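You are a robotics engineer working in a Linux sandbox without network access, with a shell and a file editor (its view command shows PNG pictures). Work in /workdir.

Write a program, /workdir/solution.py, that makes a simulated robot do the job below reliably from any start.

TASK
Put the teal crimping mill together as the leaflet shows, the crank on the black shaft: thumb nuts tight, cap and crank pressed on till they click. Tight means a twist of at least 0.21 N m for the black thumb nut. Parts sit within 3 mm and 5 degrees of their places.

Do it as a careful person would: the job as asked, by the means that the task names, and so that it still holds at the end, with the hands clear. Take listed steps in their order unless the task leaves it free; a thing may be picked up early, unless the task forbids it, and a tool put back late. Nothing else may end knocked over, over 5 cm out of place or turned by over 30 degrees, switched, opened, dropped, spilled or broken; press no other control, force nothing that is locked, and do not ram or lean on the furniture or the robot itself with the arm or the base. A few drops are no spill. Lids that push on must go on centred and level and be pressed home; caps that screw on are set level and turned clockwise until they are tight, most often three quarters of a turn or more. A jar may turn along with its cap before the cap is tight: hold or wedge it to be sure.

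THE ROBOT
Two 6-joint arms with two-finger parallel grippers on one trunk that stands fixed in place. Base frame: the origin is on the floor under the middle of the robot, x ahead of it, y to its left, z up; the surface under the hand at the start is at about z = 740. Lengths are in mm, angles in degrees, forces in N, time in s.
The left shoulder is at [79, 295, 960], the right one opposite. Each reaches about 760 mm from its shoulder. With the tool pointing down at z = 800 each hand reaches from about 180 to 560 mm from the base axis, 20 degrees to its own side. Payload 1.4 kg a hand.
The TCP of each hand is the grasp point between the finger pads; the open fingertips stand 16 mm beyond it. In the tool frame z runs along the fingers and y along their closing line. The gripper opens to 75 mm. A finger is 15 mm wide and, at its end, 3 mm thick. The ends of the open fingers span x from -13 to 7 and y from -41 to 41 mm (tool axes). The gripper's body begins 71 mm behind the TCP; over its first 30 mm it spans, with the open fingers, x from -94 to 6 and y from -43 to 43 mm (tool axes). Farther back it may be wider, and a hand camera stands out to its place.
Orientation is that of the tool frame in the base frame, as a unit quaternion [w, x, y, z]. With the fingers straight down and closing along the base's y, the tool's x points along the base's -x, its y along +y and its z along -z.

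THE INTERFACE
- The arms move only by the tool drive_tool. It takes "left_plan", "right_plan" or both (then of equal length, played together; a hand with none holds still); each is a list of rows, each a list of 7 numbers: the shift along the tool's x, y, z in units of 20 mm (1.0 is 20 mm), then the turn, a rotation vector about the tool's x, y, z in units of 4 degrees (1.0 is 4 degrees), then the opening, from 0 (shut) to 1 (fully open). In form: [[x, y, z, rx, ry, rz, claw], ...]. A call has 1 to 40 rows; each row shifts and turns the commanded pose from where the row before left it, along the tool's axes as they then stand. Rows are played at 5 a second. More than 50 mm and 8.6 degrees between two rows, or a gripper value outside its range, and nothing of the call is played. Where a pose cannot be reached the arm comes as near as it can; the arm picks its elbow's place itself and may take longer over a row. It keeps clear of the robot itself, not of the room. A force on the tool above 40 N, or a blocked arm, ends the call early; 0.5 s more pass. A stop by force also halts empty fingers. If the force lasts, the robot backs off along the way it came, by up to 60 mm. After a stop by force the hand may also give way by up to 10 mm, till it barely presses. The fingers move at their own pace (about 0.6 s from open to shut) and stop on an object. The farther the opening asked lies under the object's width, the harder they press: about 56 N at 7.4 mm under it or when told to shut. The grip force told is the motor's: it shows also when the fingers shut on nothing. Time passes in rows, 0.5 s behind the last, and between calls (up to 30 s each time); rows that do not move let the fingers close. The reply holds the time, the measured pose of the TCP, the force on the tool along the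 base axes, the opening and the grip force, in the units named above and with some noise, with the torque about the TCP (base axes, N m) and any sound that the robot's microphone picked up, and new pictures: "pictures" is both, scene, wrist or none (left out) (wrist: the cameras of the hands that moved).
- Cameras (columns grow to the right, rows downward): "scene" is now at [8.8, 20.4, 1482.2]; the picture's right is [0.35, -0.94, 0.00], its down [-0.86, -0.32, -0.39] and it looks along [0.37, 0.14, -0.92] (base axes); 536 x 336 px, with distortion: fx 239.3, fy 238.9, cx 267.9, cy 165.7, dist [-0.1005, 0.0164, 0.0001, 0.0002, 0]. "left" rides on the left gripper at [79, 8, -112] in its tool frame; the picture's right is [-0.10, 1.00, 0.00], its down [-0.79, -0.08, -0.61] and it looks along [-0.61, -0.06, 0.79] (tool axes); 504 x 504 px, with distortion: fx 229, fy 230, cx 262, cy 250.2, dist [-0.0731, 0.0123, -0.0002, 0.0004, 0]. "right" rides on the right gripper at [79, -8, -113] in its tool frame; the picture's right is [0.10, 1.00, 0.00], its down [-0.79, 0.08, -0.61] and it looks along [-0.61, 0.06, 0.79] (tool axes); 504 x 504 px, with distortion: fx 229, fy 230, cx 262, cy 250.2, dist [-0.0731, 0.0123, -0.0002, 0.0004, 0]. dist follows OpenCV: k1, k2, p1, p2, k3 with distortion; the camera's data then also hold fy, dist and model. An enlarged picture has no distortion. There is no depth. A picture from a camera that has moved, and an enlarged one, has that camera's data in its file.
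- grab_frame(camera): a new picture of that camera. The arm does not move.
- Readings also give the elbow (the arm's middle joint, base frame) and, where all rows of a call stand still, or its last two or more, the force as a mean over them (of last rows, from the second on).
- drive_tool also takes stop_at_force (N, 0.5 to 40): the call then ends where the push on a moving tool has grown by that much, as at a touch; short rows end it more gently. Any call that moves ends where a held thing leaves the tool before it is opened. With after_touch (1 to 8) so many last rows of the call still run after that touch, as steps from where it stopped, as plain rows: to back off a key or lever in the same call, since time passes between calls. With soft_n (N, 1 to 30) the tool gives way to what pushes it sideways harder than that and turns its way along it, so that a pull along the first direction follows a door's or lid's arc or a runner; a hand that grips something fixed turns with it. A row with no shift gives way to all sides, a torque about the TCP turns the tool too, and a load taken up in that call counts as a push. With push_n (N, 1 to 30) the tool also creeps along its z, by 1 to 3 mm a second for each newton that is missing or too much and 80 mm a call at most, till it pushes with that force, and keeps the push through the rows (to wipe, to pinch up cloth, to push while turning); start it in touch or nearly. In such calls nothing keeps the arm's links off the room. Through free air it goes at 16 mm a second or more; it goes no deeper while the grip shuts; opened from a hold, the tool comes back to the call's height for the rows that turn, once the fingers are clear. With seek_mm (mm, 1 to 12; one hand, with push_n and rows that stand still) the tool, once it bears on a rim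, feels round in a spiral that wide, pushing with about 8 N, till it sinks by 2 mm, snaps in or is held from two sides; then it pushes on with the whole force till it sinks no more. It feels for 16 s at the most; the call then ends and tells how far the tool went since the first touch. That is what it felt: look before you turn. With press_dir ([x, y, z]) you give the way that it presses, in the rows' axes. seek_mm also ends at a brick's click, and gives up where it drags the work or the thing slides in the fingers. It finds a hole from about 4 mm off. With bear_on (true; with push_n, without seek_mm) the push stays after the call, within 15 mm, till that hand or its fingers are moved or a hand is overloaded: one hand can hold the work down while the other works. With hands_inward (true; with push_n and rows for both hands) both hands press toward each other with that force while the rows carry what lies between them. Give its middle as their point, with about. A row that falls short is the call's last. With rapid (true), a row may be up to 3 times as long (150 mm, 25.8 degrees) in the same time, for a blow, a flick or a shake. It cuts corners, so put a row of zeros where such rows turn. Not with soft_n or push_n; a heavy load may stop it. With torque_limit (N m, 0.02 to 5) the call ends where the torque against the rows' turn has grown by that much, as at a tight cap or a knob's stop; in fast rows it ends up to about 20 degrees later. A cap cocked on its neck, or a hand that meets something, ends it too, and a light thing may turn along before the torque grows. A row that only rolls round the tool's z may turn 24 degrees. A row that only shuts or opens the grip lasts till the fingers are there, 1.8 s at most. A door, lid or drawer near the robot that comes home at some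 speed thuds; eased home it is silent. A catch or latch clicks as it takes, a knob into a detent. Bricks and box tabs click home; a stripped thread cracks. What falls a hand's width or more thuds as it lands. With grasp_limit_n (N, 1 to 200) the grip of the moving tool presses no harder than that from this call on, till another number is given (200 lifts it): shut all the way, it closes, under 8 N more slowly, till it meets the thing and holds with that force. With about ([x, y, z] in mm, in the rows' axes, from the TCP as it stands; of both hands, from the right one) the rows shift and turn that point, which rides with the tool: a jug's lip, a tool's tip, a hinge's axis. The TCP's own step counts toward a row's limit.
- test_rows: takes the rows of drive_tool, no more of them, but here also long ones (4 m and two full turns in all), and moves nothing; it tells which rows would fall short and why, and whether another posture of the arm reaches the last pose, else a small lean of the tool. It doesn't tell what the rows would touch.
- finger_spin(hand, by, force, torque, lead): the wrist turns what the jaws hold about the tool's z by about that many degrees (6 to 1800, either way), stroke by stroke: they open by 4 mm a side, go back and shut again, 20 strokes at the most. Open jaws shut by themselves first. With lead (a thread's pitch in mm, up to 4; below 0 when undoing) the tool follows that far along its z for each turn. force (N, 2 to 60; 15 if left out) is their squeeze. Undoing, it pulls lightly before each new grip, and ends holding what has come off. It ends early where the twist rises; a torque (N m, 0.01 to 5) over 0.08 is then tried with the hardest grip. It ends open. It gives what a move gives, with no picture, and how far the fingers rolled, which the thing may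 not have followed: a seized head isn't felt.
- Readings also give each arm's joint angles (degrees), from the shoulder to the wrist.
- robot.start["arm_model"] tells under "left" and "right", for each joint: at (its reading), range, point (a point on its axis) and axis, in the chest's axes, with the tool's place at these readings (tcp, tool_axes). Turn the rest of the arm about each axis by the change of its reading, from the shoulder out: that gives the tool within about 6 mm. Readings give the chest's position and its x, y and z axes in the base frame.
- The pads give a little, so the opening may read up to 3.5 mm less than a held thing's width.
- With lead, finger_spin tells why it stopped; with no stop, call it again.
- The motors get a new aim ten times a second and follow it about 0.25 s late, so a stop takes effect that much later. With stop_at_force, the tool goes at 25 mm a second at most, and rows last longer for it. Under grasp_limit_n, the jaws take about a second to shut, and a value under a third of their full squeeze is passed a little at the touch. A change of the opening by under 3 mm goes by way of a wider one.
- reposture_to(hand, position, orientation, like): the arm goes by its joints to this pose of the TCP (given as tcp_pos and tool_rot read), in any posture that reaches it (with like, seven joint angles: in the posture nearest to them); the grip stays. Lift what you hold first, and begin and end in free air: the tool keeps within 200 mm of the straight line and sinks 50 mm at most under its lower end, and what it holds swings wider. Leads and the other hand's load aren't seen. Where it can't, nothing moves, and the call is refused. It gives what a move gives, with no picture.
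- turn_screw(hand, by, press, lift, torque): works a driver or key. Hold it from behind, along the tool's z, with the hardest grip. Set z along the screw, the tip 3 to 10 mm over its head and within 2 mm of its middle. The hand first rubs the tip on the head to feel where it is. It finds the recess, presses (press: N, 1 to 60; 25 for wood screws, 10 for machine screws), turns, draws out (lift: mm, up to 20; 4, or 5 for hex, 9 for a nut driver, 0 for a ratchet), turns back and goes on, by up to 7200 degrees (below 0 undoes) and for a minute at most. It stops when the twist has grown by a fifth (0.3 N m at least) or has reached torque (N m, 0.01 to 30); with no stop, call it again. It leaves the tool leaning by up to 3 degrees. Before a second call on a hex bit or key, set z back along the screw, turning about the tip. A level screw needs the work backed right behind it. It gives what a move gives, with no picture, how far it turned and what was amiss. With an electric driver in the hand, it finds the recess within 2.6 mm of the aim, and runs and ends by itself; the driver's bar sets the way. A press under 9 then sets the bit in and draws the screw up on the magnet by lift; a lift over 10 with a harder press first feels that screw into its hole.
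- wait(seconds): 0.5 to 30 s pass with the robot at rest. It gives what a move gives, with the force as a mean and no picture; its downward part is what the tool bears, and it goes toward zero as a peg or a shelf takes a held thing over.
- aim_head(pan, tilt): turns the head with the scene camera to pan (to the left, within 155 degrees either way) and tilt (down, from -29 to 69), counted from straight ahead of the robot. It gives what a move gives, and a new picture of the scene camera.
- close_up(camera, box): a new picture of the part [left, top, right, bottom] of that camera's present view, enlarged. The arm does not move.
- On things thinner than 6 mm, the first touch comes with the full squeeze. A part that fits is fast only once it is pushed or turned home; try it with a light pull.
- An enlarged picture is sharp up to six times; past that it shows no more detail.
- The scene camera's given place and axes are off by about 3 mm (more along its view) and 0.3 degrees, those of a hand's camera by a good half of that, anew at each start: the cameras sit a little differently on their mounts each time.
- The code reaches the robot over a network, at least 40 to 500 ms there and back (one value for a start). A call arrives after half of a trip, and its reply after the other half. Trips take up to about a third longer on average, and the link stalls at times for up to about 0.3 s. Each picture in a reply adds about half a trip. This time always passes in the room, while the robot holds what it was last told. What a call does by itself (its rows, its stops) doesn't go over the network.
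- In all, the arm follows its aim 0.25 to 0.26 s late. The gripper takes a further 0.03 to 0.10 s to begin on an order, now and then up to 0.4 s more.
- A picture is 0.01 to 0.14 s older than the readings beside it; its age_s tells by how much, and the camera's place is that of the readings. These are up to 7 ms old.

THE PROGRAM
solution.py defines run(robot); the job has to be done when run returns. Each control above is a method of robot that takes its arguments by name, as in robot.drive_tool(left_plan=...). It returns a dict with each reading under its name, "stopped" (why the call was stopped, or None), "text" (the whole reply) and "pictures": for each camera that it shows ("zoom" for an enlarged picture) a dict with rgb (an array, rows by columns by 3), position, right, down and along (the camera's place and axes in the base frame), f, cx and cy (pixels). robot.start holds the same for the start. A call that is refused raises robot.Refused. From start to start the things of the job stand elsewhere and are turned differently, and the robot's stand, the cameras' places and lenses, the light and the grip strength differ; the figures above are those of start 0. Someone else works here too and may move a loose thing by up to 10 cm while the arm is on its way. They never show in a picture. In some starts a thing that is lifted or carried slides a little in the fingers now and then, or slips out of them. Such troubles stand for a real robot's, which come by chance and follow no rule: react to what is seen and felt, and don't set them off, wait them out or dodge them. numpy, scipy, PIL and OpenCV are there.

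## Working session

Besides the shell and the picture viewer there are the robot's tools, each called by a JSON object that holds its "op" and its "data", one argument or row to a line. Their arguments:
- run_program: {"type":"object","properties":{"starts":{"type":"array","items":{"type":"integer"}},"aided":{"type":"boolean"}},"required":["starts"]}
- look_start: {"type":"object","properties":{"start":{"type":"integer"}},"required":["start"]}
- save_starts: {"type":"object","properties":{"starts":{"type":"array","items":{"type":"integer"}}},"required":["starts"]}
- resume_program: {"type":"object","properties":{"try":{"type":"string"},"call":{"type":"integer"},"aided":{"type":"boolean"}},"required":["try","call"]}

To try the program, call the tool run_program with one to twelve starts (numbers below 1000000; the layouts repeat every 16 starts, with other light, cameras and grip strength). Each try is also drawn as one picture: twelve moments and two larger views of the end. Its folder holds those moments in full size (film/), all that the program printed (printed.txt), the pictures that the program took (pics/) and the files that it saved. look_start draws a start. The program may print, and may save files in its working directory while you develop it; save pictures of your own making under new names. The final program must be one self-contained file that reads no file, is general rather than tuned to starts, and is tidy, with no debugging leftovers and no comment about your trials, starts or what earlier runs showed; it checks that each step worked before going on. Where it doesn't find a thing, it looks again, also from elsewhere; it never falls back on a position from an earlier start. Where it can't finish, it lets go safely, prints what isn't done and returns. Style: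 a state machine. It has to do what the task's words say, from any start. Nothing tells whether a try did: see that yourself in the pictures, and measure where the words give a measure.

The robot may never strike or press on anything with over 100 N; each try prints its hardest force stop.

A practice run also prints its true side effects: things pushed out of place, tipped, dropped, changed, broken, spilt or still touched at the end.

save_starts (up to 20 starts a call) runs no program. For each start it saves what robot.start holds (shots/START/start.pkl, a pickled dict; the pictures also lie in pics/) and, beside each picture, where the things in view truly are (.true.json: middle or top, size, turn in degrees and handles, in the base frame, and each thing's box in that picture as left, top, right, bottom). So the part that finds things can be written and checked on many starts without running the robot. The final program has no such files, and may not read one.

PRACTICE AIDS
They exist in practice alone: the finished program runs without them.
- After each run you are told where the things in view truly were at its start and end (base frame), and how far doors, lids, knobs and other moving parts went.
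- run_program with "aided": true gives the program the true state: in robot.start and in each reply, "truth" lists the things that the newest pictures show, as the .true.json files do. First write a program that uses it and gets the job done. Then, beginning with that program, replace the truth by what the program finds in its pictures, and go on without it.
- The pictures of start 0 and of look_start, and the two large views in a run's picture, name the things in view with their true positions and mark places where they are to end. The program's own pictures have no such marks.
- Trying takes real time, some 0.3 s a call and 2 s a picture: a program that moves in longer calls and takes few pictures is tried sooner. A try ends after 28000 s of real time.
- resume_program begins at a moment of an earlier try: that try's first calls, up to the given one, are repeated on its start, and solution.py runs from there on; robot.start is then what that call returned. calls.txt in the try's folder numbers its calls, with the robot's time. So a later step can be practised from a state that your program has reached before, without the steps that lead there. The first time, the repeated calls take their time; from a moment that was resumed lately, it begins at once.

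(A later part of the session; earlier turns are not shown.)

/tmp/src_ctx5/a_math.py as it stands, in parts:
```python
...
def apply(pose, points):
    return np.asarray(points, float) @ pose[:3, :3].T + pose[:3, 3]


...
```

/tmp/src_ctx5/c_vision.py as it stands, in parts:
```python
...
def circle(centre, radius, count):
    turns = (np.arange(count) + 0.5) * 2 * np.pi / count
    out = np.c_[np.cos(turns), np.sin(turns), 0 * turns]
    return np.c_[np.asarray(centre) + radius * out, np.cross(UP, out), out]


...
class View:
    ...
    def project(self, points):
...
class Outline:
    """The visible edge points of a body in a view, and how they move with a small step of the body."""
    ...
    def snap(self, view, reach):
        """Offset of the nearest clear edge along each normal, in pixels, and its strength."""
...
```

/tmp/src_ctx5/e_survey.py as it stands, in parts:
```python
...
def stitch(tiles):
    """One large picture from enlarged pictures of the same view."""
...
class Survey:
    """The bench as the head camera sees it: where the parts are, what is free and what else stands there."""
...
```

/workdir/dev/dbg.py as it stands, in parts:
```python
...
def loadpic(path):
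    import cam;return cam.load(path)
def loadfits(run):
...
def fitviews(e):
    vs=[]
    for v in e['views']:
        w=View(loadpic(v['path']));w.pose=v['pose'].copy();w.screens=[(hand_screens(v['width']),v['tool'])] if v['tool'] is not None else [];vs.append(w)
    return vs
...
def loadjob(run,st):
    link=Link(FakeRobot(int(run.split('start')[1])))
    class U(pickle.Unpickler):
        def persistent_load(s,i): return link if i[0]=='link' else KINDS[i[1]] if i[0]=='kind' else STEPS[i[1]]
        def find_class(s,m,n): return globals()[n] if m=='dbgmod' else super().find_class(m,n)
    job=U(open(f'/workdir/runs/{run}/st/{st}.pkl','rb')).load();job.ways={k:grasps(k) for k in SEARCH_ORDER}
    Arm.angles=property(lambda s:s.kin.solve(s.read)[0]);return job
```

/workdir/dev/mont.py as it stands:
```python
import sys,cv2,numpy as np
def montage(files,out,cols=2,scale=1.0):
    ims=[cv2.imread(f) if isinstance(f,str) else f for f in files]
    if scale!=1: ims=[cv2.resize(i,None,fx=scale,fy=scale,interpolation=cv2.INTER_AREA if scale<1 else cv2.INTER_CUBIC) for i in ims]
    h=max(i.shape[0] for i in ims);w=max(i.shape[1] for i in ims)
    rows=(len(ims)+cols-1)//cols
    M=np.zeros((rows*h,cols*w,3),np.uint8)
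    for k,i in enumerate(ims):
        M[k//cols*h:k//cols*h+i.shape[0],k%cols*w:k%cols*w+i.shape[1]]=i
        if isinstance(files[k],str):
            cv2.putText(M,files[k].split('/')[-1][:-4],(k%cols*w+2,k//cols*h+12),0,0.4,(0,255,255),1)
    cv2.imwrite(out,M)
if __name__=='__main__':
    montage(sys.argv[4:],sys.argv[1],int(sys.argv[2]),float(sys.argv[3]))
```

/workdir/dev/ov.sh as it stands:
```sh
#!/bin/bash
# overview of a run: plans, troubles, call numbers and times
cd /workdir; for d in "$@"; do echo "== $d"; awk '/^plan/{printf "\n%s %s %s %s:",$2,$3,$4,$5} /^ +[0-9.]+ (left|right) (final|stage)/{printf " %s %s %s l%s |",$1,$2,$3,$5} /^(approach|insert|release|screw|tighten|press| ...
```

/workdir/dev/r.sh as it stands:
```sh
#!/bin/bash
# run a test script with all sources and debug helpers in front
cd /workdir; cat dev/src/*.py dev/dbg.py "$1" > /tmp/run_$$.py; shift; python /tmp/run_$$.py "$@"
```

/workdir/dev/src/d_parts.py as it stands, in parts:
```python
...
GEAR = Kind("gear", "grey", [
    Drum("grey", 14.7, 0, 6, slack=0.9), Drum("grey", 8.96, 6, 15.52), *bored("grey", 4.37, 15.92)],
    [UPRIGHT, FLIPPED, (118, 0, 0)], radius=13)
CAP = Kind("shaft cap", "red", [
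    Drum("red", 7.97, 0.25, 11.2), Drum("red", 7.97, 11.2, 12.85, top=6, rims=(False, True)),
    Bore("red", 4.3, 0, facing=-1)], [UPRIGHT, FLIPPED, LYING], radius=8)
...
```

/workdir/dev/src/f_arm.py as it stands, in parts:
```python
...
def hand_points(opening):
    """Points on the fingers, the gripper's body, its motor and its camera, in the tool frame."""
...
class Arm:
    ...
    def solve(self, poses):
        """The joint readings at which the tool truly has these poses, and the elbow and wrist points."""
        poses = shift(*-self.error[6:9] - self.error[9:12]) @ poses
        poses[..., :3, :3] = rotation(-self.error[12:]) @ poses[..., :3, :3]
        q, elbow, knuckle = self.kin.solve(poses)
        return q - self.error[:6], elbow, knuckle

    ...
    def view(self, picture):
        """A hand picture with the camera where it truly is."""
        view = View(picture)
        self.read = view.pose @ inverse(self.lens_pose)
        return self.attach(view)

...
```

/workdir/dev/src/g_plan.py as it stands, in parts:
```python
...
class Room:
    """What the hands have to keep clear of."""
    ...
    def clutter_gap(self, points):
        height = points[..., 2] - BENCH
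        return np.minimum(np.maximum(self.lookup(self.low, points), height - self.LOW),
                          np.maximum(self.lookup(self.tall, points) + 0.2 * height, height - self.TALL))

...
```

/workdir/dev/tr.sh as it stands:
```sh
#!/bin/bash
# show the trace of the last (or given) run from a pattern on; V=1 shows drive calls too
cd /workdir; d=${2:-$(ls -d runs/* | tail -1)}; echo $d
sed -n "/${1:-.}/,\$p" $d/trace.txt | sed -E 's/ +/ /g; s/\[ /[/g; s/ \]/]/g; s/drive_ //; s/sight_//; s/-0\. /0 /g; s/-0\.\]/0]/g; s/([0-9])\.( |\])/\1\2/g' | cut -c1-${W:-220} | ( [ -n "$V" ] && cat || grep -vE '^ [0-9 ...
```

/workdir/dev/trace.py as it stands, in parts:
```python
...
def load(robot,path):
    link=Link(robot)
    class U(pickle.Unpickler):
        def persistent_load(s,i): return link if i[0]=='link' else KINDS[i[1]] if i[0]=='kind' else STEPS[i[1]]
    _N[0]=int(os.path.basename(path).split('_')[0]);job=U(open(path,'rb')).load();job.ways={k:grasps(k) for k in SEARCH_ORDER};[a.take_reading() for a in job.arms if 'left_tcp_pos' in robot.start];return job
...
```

View /tmp/m.png

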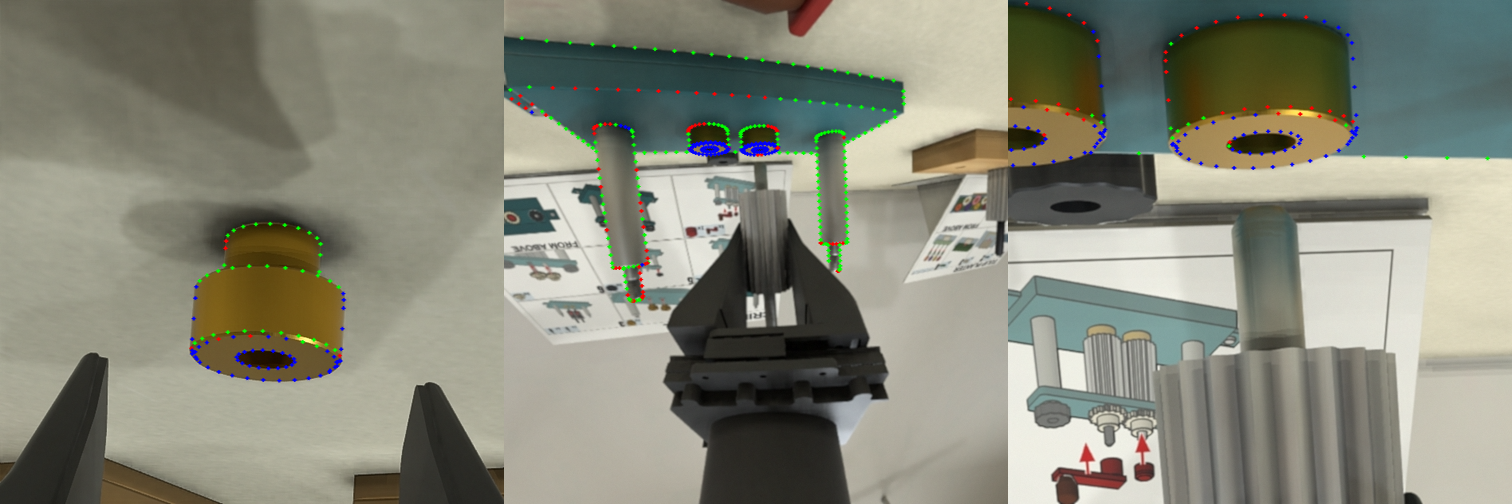

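```bash
cd /workdir; cat > /tmp/a.py <<'E'
F={e['id']:e for e in loadfits('runs/029_start18')}
ims=[]
for id,kind in(('287_1',GEAR),('315_2',GEAR),('378_1',CAP),('402_1',CAP),('409_2',CAP),('442_2',CAP),('447_2',CAP),('463_2',CAP)):
    e=F[id];v=fitviews(e)[0]
    o=Outline(v,kind.solids,e['fit'],[]);off,st=o.snap(v,1.5)
    noise=np.hypot(np.hypot(1.5/4,.05*o.scale),.7*o.slack)
    im=np.clip(v.rgb[:,:,::-1],0,255).astype(np.uint8).copy()
    for u,a,b in zip(o.pixels,st>.15,abs(off)<2*noise): cv2.circle(im,tuple(np.int32(u*16)),26,(0,255,0) if a and b else (0,255,255) if a else (255,0,0),-1,cv2.LINE_AA,4)
    ims.append(cv2.resize(im,None,fx=.8,fy=.8,interpolation=cv2.INTER_AREA))
cv2.imwrite('/tmp/m.png',np.vstack([np.hstack(ims[:4]),np.hstack(ims[4:])]))
E
dev/r.sh /tmp/a.py
```

```text
(no output)
```

View /tmp/m.png

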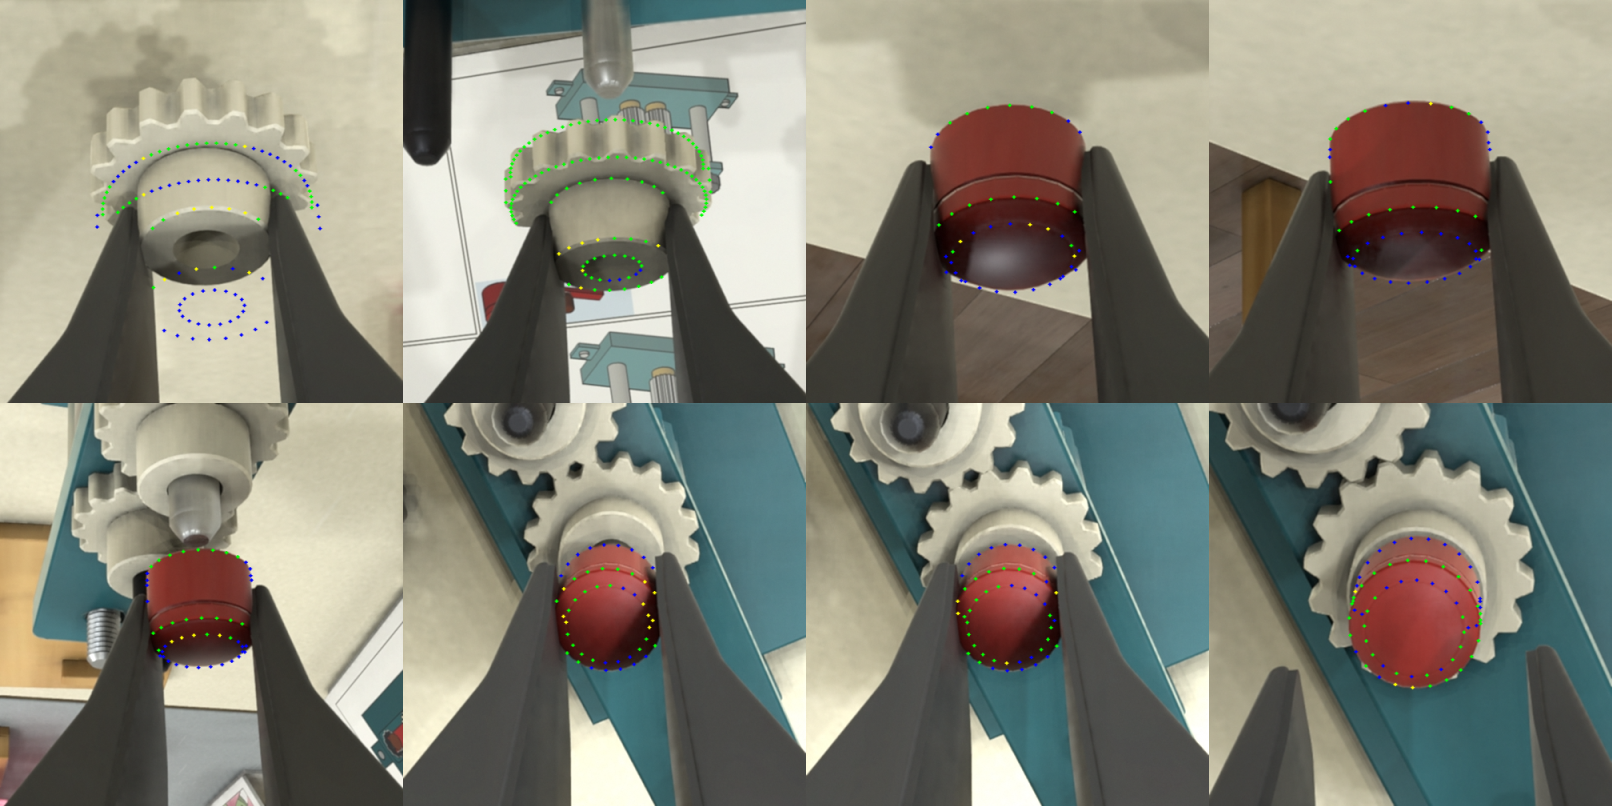

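```bash
cd /workdir; V=1 W=170 dev/tr.sh '^approach .43' runs/029_start20 | head -19 | cut -c1-140; V=1 W=200 dev/tr.sh '^plan .91' runs/029_start18 | head -24 | cut -c1-150; cat > /tmp/a.py <<'E'
job=loadjob('029_start18','91_approach');m=job.move;room=job.room
tiles=[loadpic(p) for p in sorted(glob.glob('runs/029_start18/pics/*.json'))[:14] if 'zoom' in p and 'true' not in p][:6]
S=Survey(stitch(tiles));im=np.clip(S.view.rgb[:,:,::-1],0,255).astype(np.uint8).copy()
cells=np.stack(np.meshgrid(*map(np.arange,Room.SIZE),indexing='ij'),-1)*4+Room.CORNER
for ch,col in((room.low,(0,255,0)),(room.tall,(0,0,255))):
    for u in S.view.project(np.c_[cells[(ch<0)&(ch>-5)],np.full(((ch<0)&(ch>-5)).sum(),740)]): cv2.circle(im,tuple(np.int32(u)),1,col,-1)
T=m.source@m.way.pose;P=apply(T,hand_points(44));q,el,kn=m.arm.solve(T)
for u in S.view.project(np.r_[P,[el,kn]]): cv2.circle(im,tuple(np.int32(u)),2,(255,0,255),-1)
print(T.round(2),el,kn,q,room.clutter_gap(P).min());cv2.imwrite('/tmp/m.png',im[:,:900])
E
dev/r.sh /tmp/a.py
```

```text
runs/029_start20
approach [43] t=83 brass bush (right)
 044 r n20 F [2.5 2.1 -0.6] w 37.7
 045_1 part sup 0.70 n105 d [-1.9 2.8 0.7 0.5 -0.6 -1.1]
 likeness [0.67]
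 046 r n4 F [1.3 0.6 0.5] w 37.7
 047 r n4 F [-0.4 -0.4 1.2] w 37.7
 048 r n1 F [-1.2 -0.4 0.6] w 37.7
 = off target [-120.4 3.1 -8 0.2 -0.2 0]
 truth [308.0, -23.0, 749.0] tilt 0 yaw -25.0 z [740.0, 758.0] believed [305.2 -19.9 749]
grasp [48] t=95 brass bush (right)
 049 r n1 {'grasp_limit_n': 200} F [-0.5 0.1 0.7] w 20.4
 050 r n6 F [1 0 -1.3] w 11.2
 051_1 grip sup 0.07 n90 d [-3.5 -3.8 -5.8 0 0 0]
 051_2 grip sup 0.13 n89 d [-6.8 -9.2 -9.3 3.3 -4.5 0.9]
 !! the brass bush is not seen in the fingers
recover [51] t=98 brass bush (right)
 052 r n1 F [-0.1 -0.2 1] w 0.0 stopped in row 1 (right hand): the held thing left the tool; the commanded pose is now the measured one
 !! the right hand was stopped: stopped in row 1 (right hand): the held thing left the tool; the commanded pose is now the measured one
runs/029_start18
plan [91] t=172 silver shafted roller (left)
 8.5 left stage lean 115 w 28.4 from [532.8 336.3 754.6] to [317.9 48.4 754.6] 168
approach [91] t=172 silver shafted roller (left)
 092 l n27 F [-0.5 -2.7 3.7] w 44.8
 093 l n3 F [-1.4 -3 6.4] w 45.0
 094 l n2 F [1 -2.4 10.2] w 45.0
 095_1 part sup 0.86 n147 d [2.6 11.1 -3 0.2 0.4 0.1]
 095_2 part sup 0.78 n137 d [2.7 11.3 -3.5 0.2 0.3 0.1]
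 likeness [0.62, 0.55]
 096 l n3 F [2.4 -0.6 8.4] w 44.8
 097 l n3 F [-1.7 -0.4 11.3] w 45.1
 098 l n3 F [1.6 -0.9 13.8] w 45.2
 099_1 part sup 0.86 n147 d [0.7 0.9 -1.6 0.1 0.3 -0.7]
 099_2 part sup 0.72 n149 d [0.5 -0.3 -2.2 0.1 0.2 -0.7]
 likeness [0.62, 0.52]
 100 l n3 F [0.8 -0.4 14.9] w 45.1
 101 l n3 F [0 -0.5 17.5] w 45.1
 102 l n2 F [0.4 0.4 20.2] w 45.1
 103_1 part sup 0.85 n147 d [-0.5 -0.2 -2.1 0.1 0.3 0]
 103_2 part sup 0.71 n149 d [-0.3 -0.3 -2.5 0 0.1 0]
 likeness [0.62, 0.52]
 104 l n3 F [1.1 0 22.9] w 45.1
 105 l n2 F [2.3 0.1 24] w 45.1
[[ -0.86   0.32   0.4  575.75]
 [  0.29   0.95  -0.13 321.87]
 [ -0.42  -0.    -0.91 764.61]
 [  0.     0.     0.     1.  ]] [ 288.65  315.21 1121.07] [509.19 329.97 999.59] [ -4.39  52.07  79.48  22.39  78.8  -22.33] 22.414400100708008
```

View /tmp/m.png

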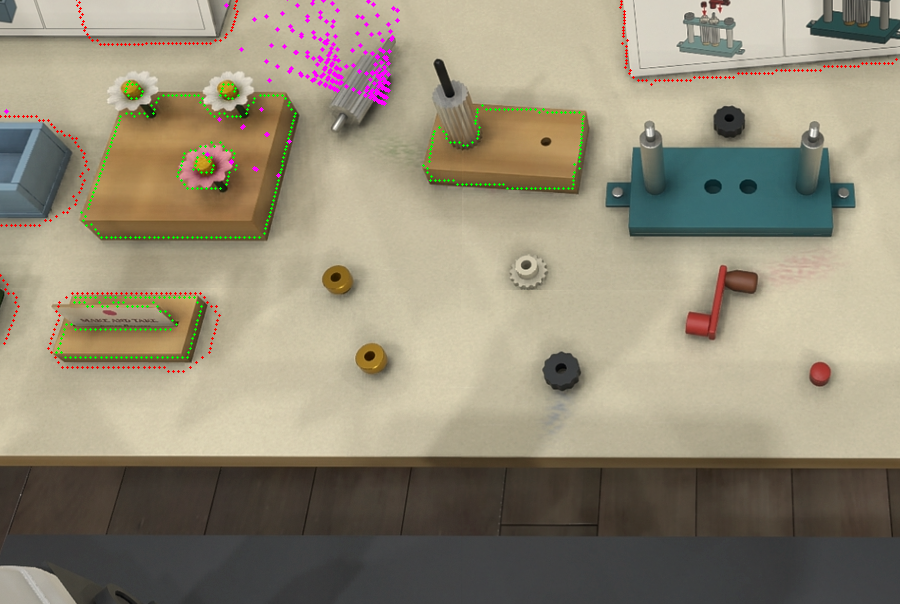

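```bash
cd /workdir; ls runs/029_start18/film | tr '\n' ' '; sed -n '91,128p' runs/029_start18/calls.txt | awk '{printf "%s:%s ",$1,$2}'; V=1 W=200 dev/tr.sh '^ *105 drive' runs/029_start18 | head -30 | cut -c1-110 | grep -E '^ [0-9]+ [lr] |^[a-z]'; cd runs/029_start18; python /workdir/dev/mont.py /tmp/m.png 3 1 film/0[2-4]*
```

```text
00_0s.png 01_45s.png 02_90s.png 03_134s.png 04_192s.png 05_253s.png 06_371s.png 07_463s.png 08_640s.png 09_791s.png 10_1027s.png 11_1137s.png 91:172.2 92:181.5 93:182.7 94:183.7 95:183.8 96:185.8 97:187.1 98:188.3 99:188.4 100:190.3 101:191.5 102:192.5 103:192.6 104:194.3 105:195.3 106:196.3 107:197.9 108:198.6 109:205.3 110:207.3 111:208.7 112:208.9 113:209.0 114:209.1 115:209.3 116:209.4 117:209.6 118:234.8 119:236.0 120:236.1 121:237.5 122:238.3 123:238.5 124:240.6 125:242.0 126:243.0 127:244.8 128:244.9 runs/029_start18
 105 l n2 F [2.3 0.1 24] w 45.1
 106 l n2 F [1.2 0 25.2] w 45.1
 107 l n5 F [-4.1 0.7 29.6] w 45.1
 108 l n9 F [-1.2 -0.3 3.4] w 45.1 stops so far: 1 stopped in row 1 (left hand): the arm was blocked (hand on 
recover [108] t=199 silver shafted roller (left)
survey [108] t=199 silver shafted roller (left)
 109 l n29 F [1.6 3.1 0.4] w 45.1 stops so far: 1
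 110 l n7 F [-0.6 -0.9 -0.5] w 45.1 stops so far: 1
plan [117] t=209 silver shafted roller (left)
approach [117] t=209 silver shafted roller (left)
 118 l n28 F [-4.2 -0.2 0.9] w 45.1 stops so far: 1
 119 l n3 F [-1 0 -1.6] w 45.1 stops so far: 1
 121 l n1 F [0.8 -0.1 -0.1] w 45.1 stops so far: 1
 122 l n1 F [-1.2 -0.5 0.3] w 45.1 stops so far: 1
 124 l n4 F [-3.1 -0.1 0.7] w 45.1 stops so far: 1
 125 l n4 F [-1.9 -0.2 0.3] w 45.1 stops so far: 1
grasp [125] t=242 silver shafted roller (left)
 126 l n1 {'grasp_limit_n': 200} F [-0.6 0 1.5] w 27.7 stops so far: 1
```

View /tmp/m.png

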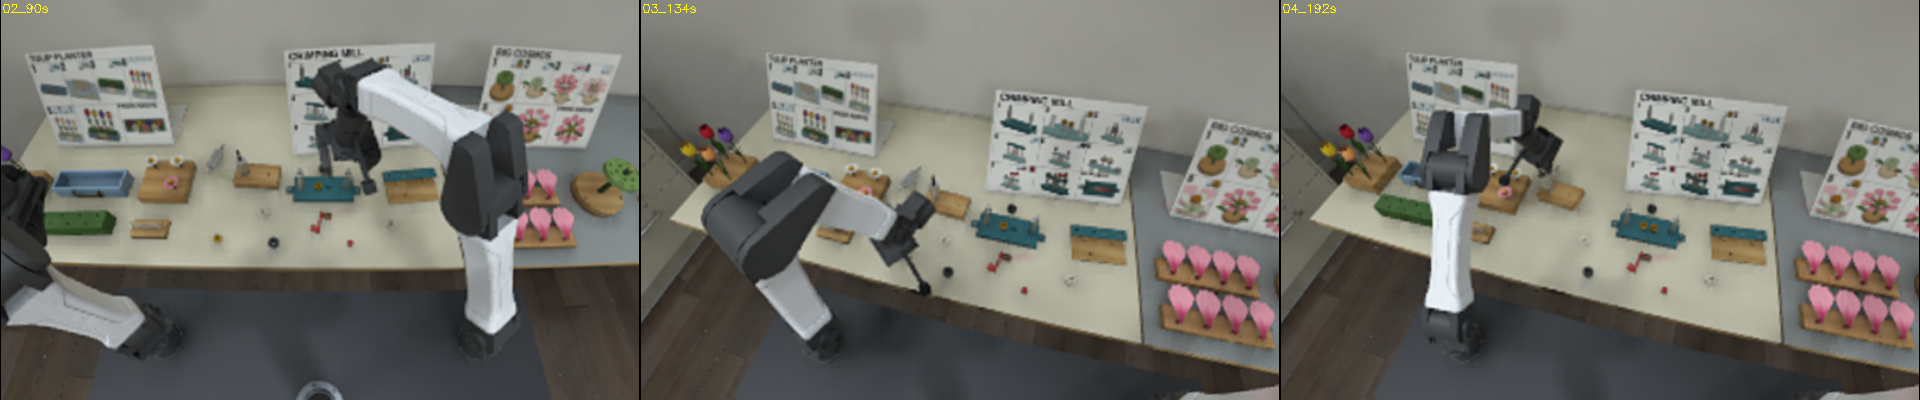

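```bash
cd /workdir; cat > /tmp/a.py <<'E'
F={e['id']:e for e in loadfits('runs/029_start18')}
for id in('095_1','099_1','103_1','120_1'):
    e=F[id];v=e['views'][0];print(id,'tool',v['tool'][:3,3],'z',v['tool'][:3,2],'cam',v['pose'][:3,3],[ (t['name'],t['centre'],t['foot_top_z']) for t in e['truth'] if 'daisy' in t['name'] or 'stem' in t['name']][:4])
for t in json.load(open('shots/2/pics/000_scene.true.json'))['things']:
    if not any(k in t['name'] for k in('bush','gear','nut','petal','cap','roller ','crank','shafted')): print(t['name'],t['centre'],t['foot_top_z'],t.get('size'))
E
dev/r.sh /tmp/a.py 2>&1 | cut -c1-330
```

```text
095_1 tool [571.18 321.22 804.54] z [ 0.43 -0.16 -0.89] cam [456.51 369.82 868.22] [('white crepe daisy', [538.0, 410.0, 781.0], [746.0, 817.0]), ('pink crepe daisy', [463.0, 410.0, 781.0], [746.0, 817.0]), ('stem block', [498.0, 450.0, 757.0], [740.0, 774.0]), ('white crepe daisy', [538.0, 490.0, 781.0], [746.0, 817.0])]
099_1 tool [576.59 340.29 806.85] z [ 0.44 -0.11 -0.89] cam [460.18 383.59 871.19] [('white crepe daisy', [538.0, 410.0, 781.0], [746.0, 817.0]), ('pink crepe daisy', [463.0, 410.0, 781.0], [746.0, 817.0]), ('stem block', [498.0, 450.0, 757.0], [740.0, 774.0]), ('white crepe daisy', [538.0, 490.0, 781.0], [746.0, 817.0])]
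103_1 tool [574.38 333.34 805.57] z [ 0.43 -0.14 -0.89] cam [460.03 381.1  870.44] [('white crepe daisy', [538.0, 410.0, 781.0], [746.0, 817.0]), ('pink crepe daisy', [463.0, 410.0, 781.0], [746.0, 817.0]), ('stem block', [498.0, 450.0, 757.0], [740.0, 774.0]), ('white crepe daisy', [538.0, 490.0, 781.0], [746.0, 817.0])]
120_1 tool [568.28 342.17 791.51] z [ 0.39 -0.15 -0.91] cam [457.29 391.96 860.57] [('white crepe daisy', [408.0, 463.0, 781.0], [746.0, 817.0]), ('white crepe daisy', [424.0, 541.0, 781.0], [746.0, 817.0]), ('stem block', [377.0, 510.0, 757.0], [740.0, 774.0]), ('pink crepe daisy', [335.0, 477.0, 781.0], [746.0, 817.0])]
bridge bar [521.0, -262.0, 762.0] [758.0, 766.0] [158.0, 32.0, 8.0]
name plate [348.0, 465.0, 769.0] [747.0, 791.0] [80.0, 3.0, 44.0]
slotted block [348.0, 465.0, 749.0] [740.0, 758.0] [100.0, 50.0, 18.0]
pink crepe daisy [463.0, 410.0, 781.0] [746.0, 817.0] [43.0, 41.0, 71.0]
dry foam block [353.0, 685.0, 766.0] [740.0, 792.0] [210.0, 52.0, 52.0]
stem block [498.0, 450.0, 757.0] [740.0, 774.0] [140.0, 130.0, 34.0]
```

```bash
cd /workdir/runs/029_start18; python - <<'P'
import cv2,numpy as np
a=cv2.imread('film/04_192s.png');print(a.shape);b=cv2.imread('film/03_134s.png')
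ims=[cv2.resize(cv2.imread('ov/095_1_sight_part.jpg'),(400,400)),cv2.resize(cv2.imread('ov/103_1_sight_part.jpg'),(400,400)),cv2.resize(a[85:225,180:320],(400,400),interpolation=cv2.INTER_CUBIC),cv2.resize(b[180:320,200:340],(400,400),interpolation=cv2.INTER_CUBIC)]
cv2.imwrite('/tmp/m.png',np.hstack(ims))
P
```

```text
(400, 640, 3)
```

View /tmp/m.png

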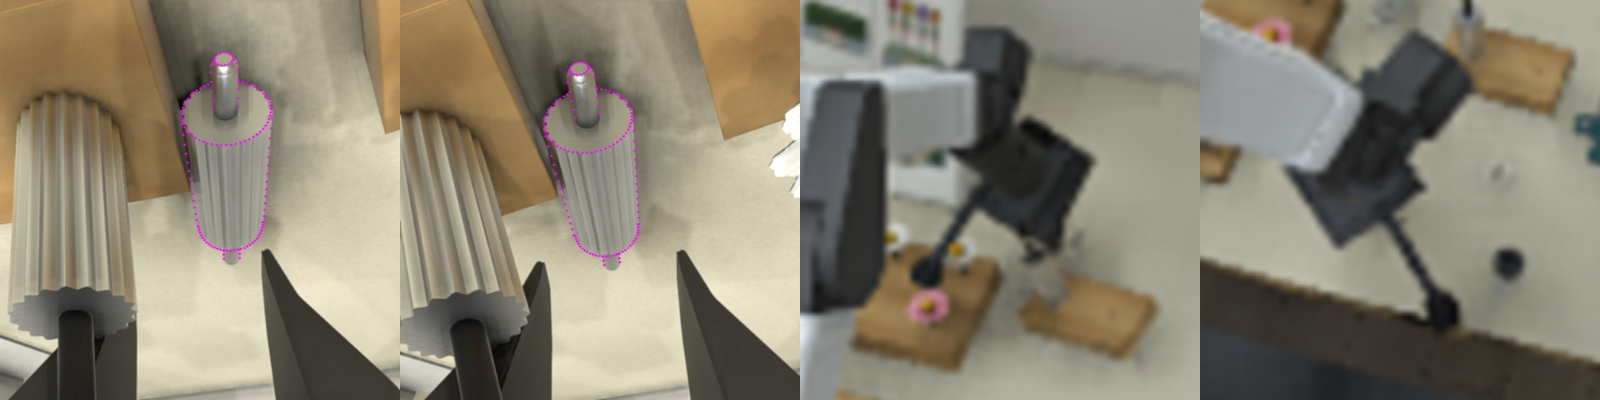

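```bash
cd /workdir; ls; ls dev dev/src; wc -l dev/src/*; nproc
```

```text
__pycache__
dev
pics
runs
shots
solution.py
start0
dev:
base0.py
base1.py
base2.py
cam.py
dbg.py
dbgmk.sh
errmodel.py
exp_tilt.py
explore_probe.py
explore_survey.py
fit0.py
geo_mill.py
mk.sh
mock.py
mont.py
ov.sh
pk.py
r.sh
shapefit.py
shapefit2.py
src
sub.py
t2.py
t_plan.py
t_stitch.py
t_survey.py
tr.sh
trace.py

dev/src:
a_math.py
b_kin.py
c_vision.py
d_parts.py
e_survey.py
f_arm.py
g_plan.py
h_job.py
   91 dev/src/a_math.py
   67 dev/src/b_kin.py
  364 dev/src/c_vision.py
   96 dev/src/d_parts.py
  139 dev/src/e_survey.py
  268 dev/src/f_arm.py
  214 dev/src/g_plan.py
  669 dev/src/h_job.py
 1908 total
2
```

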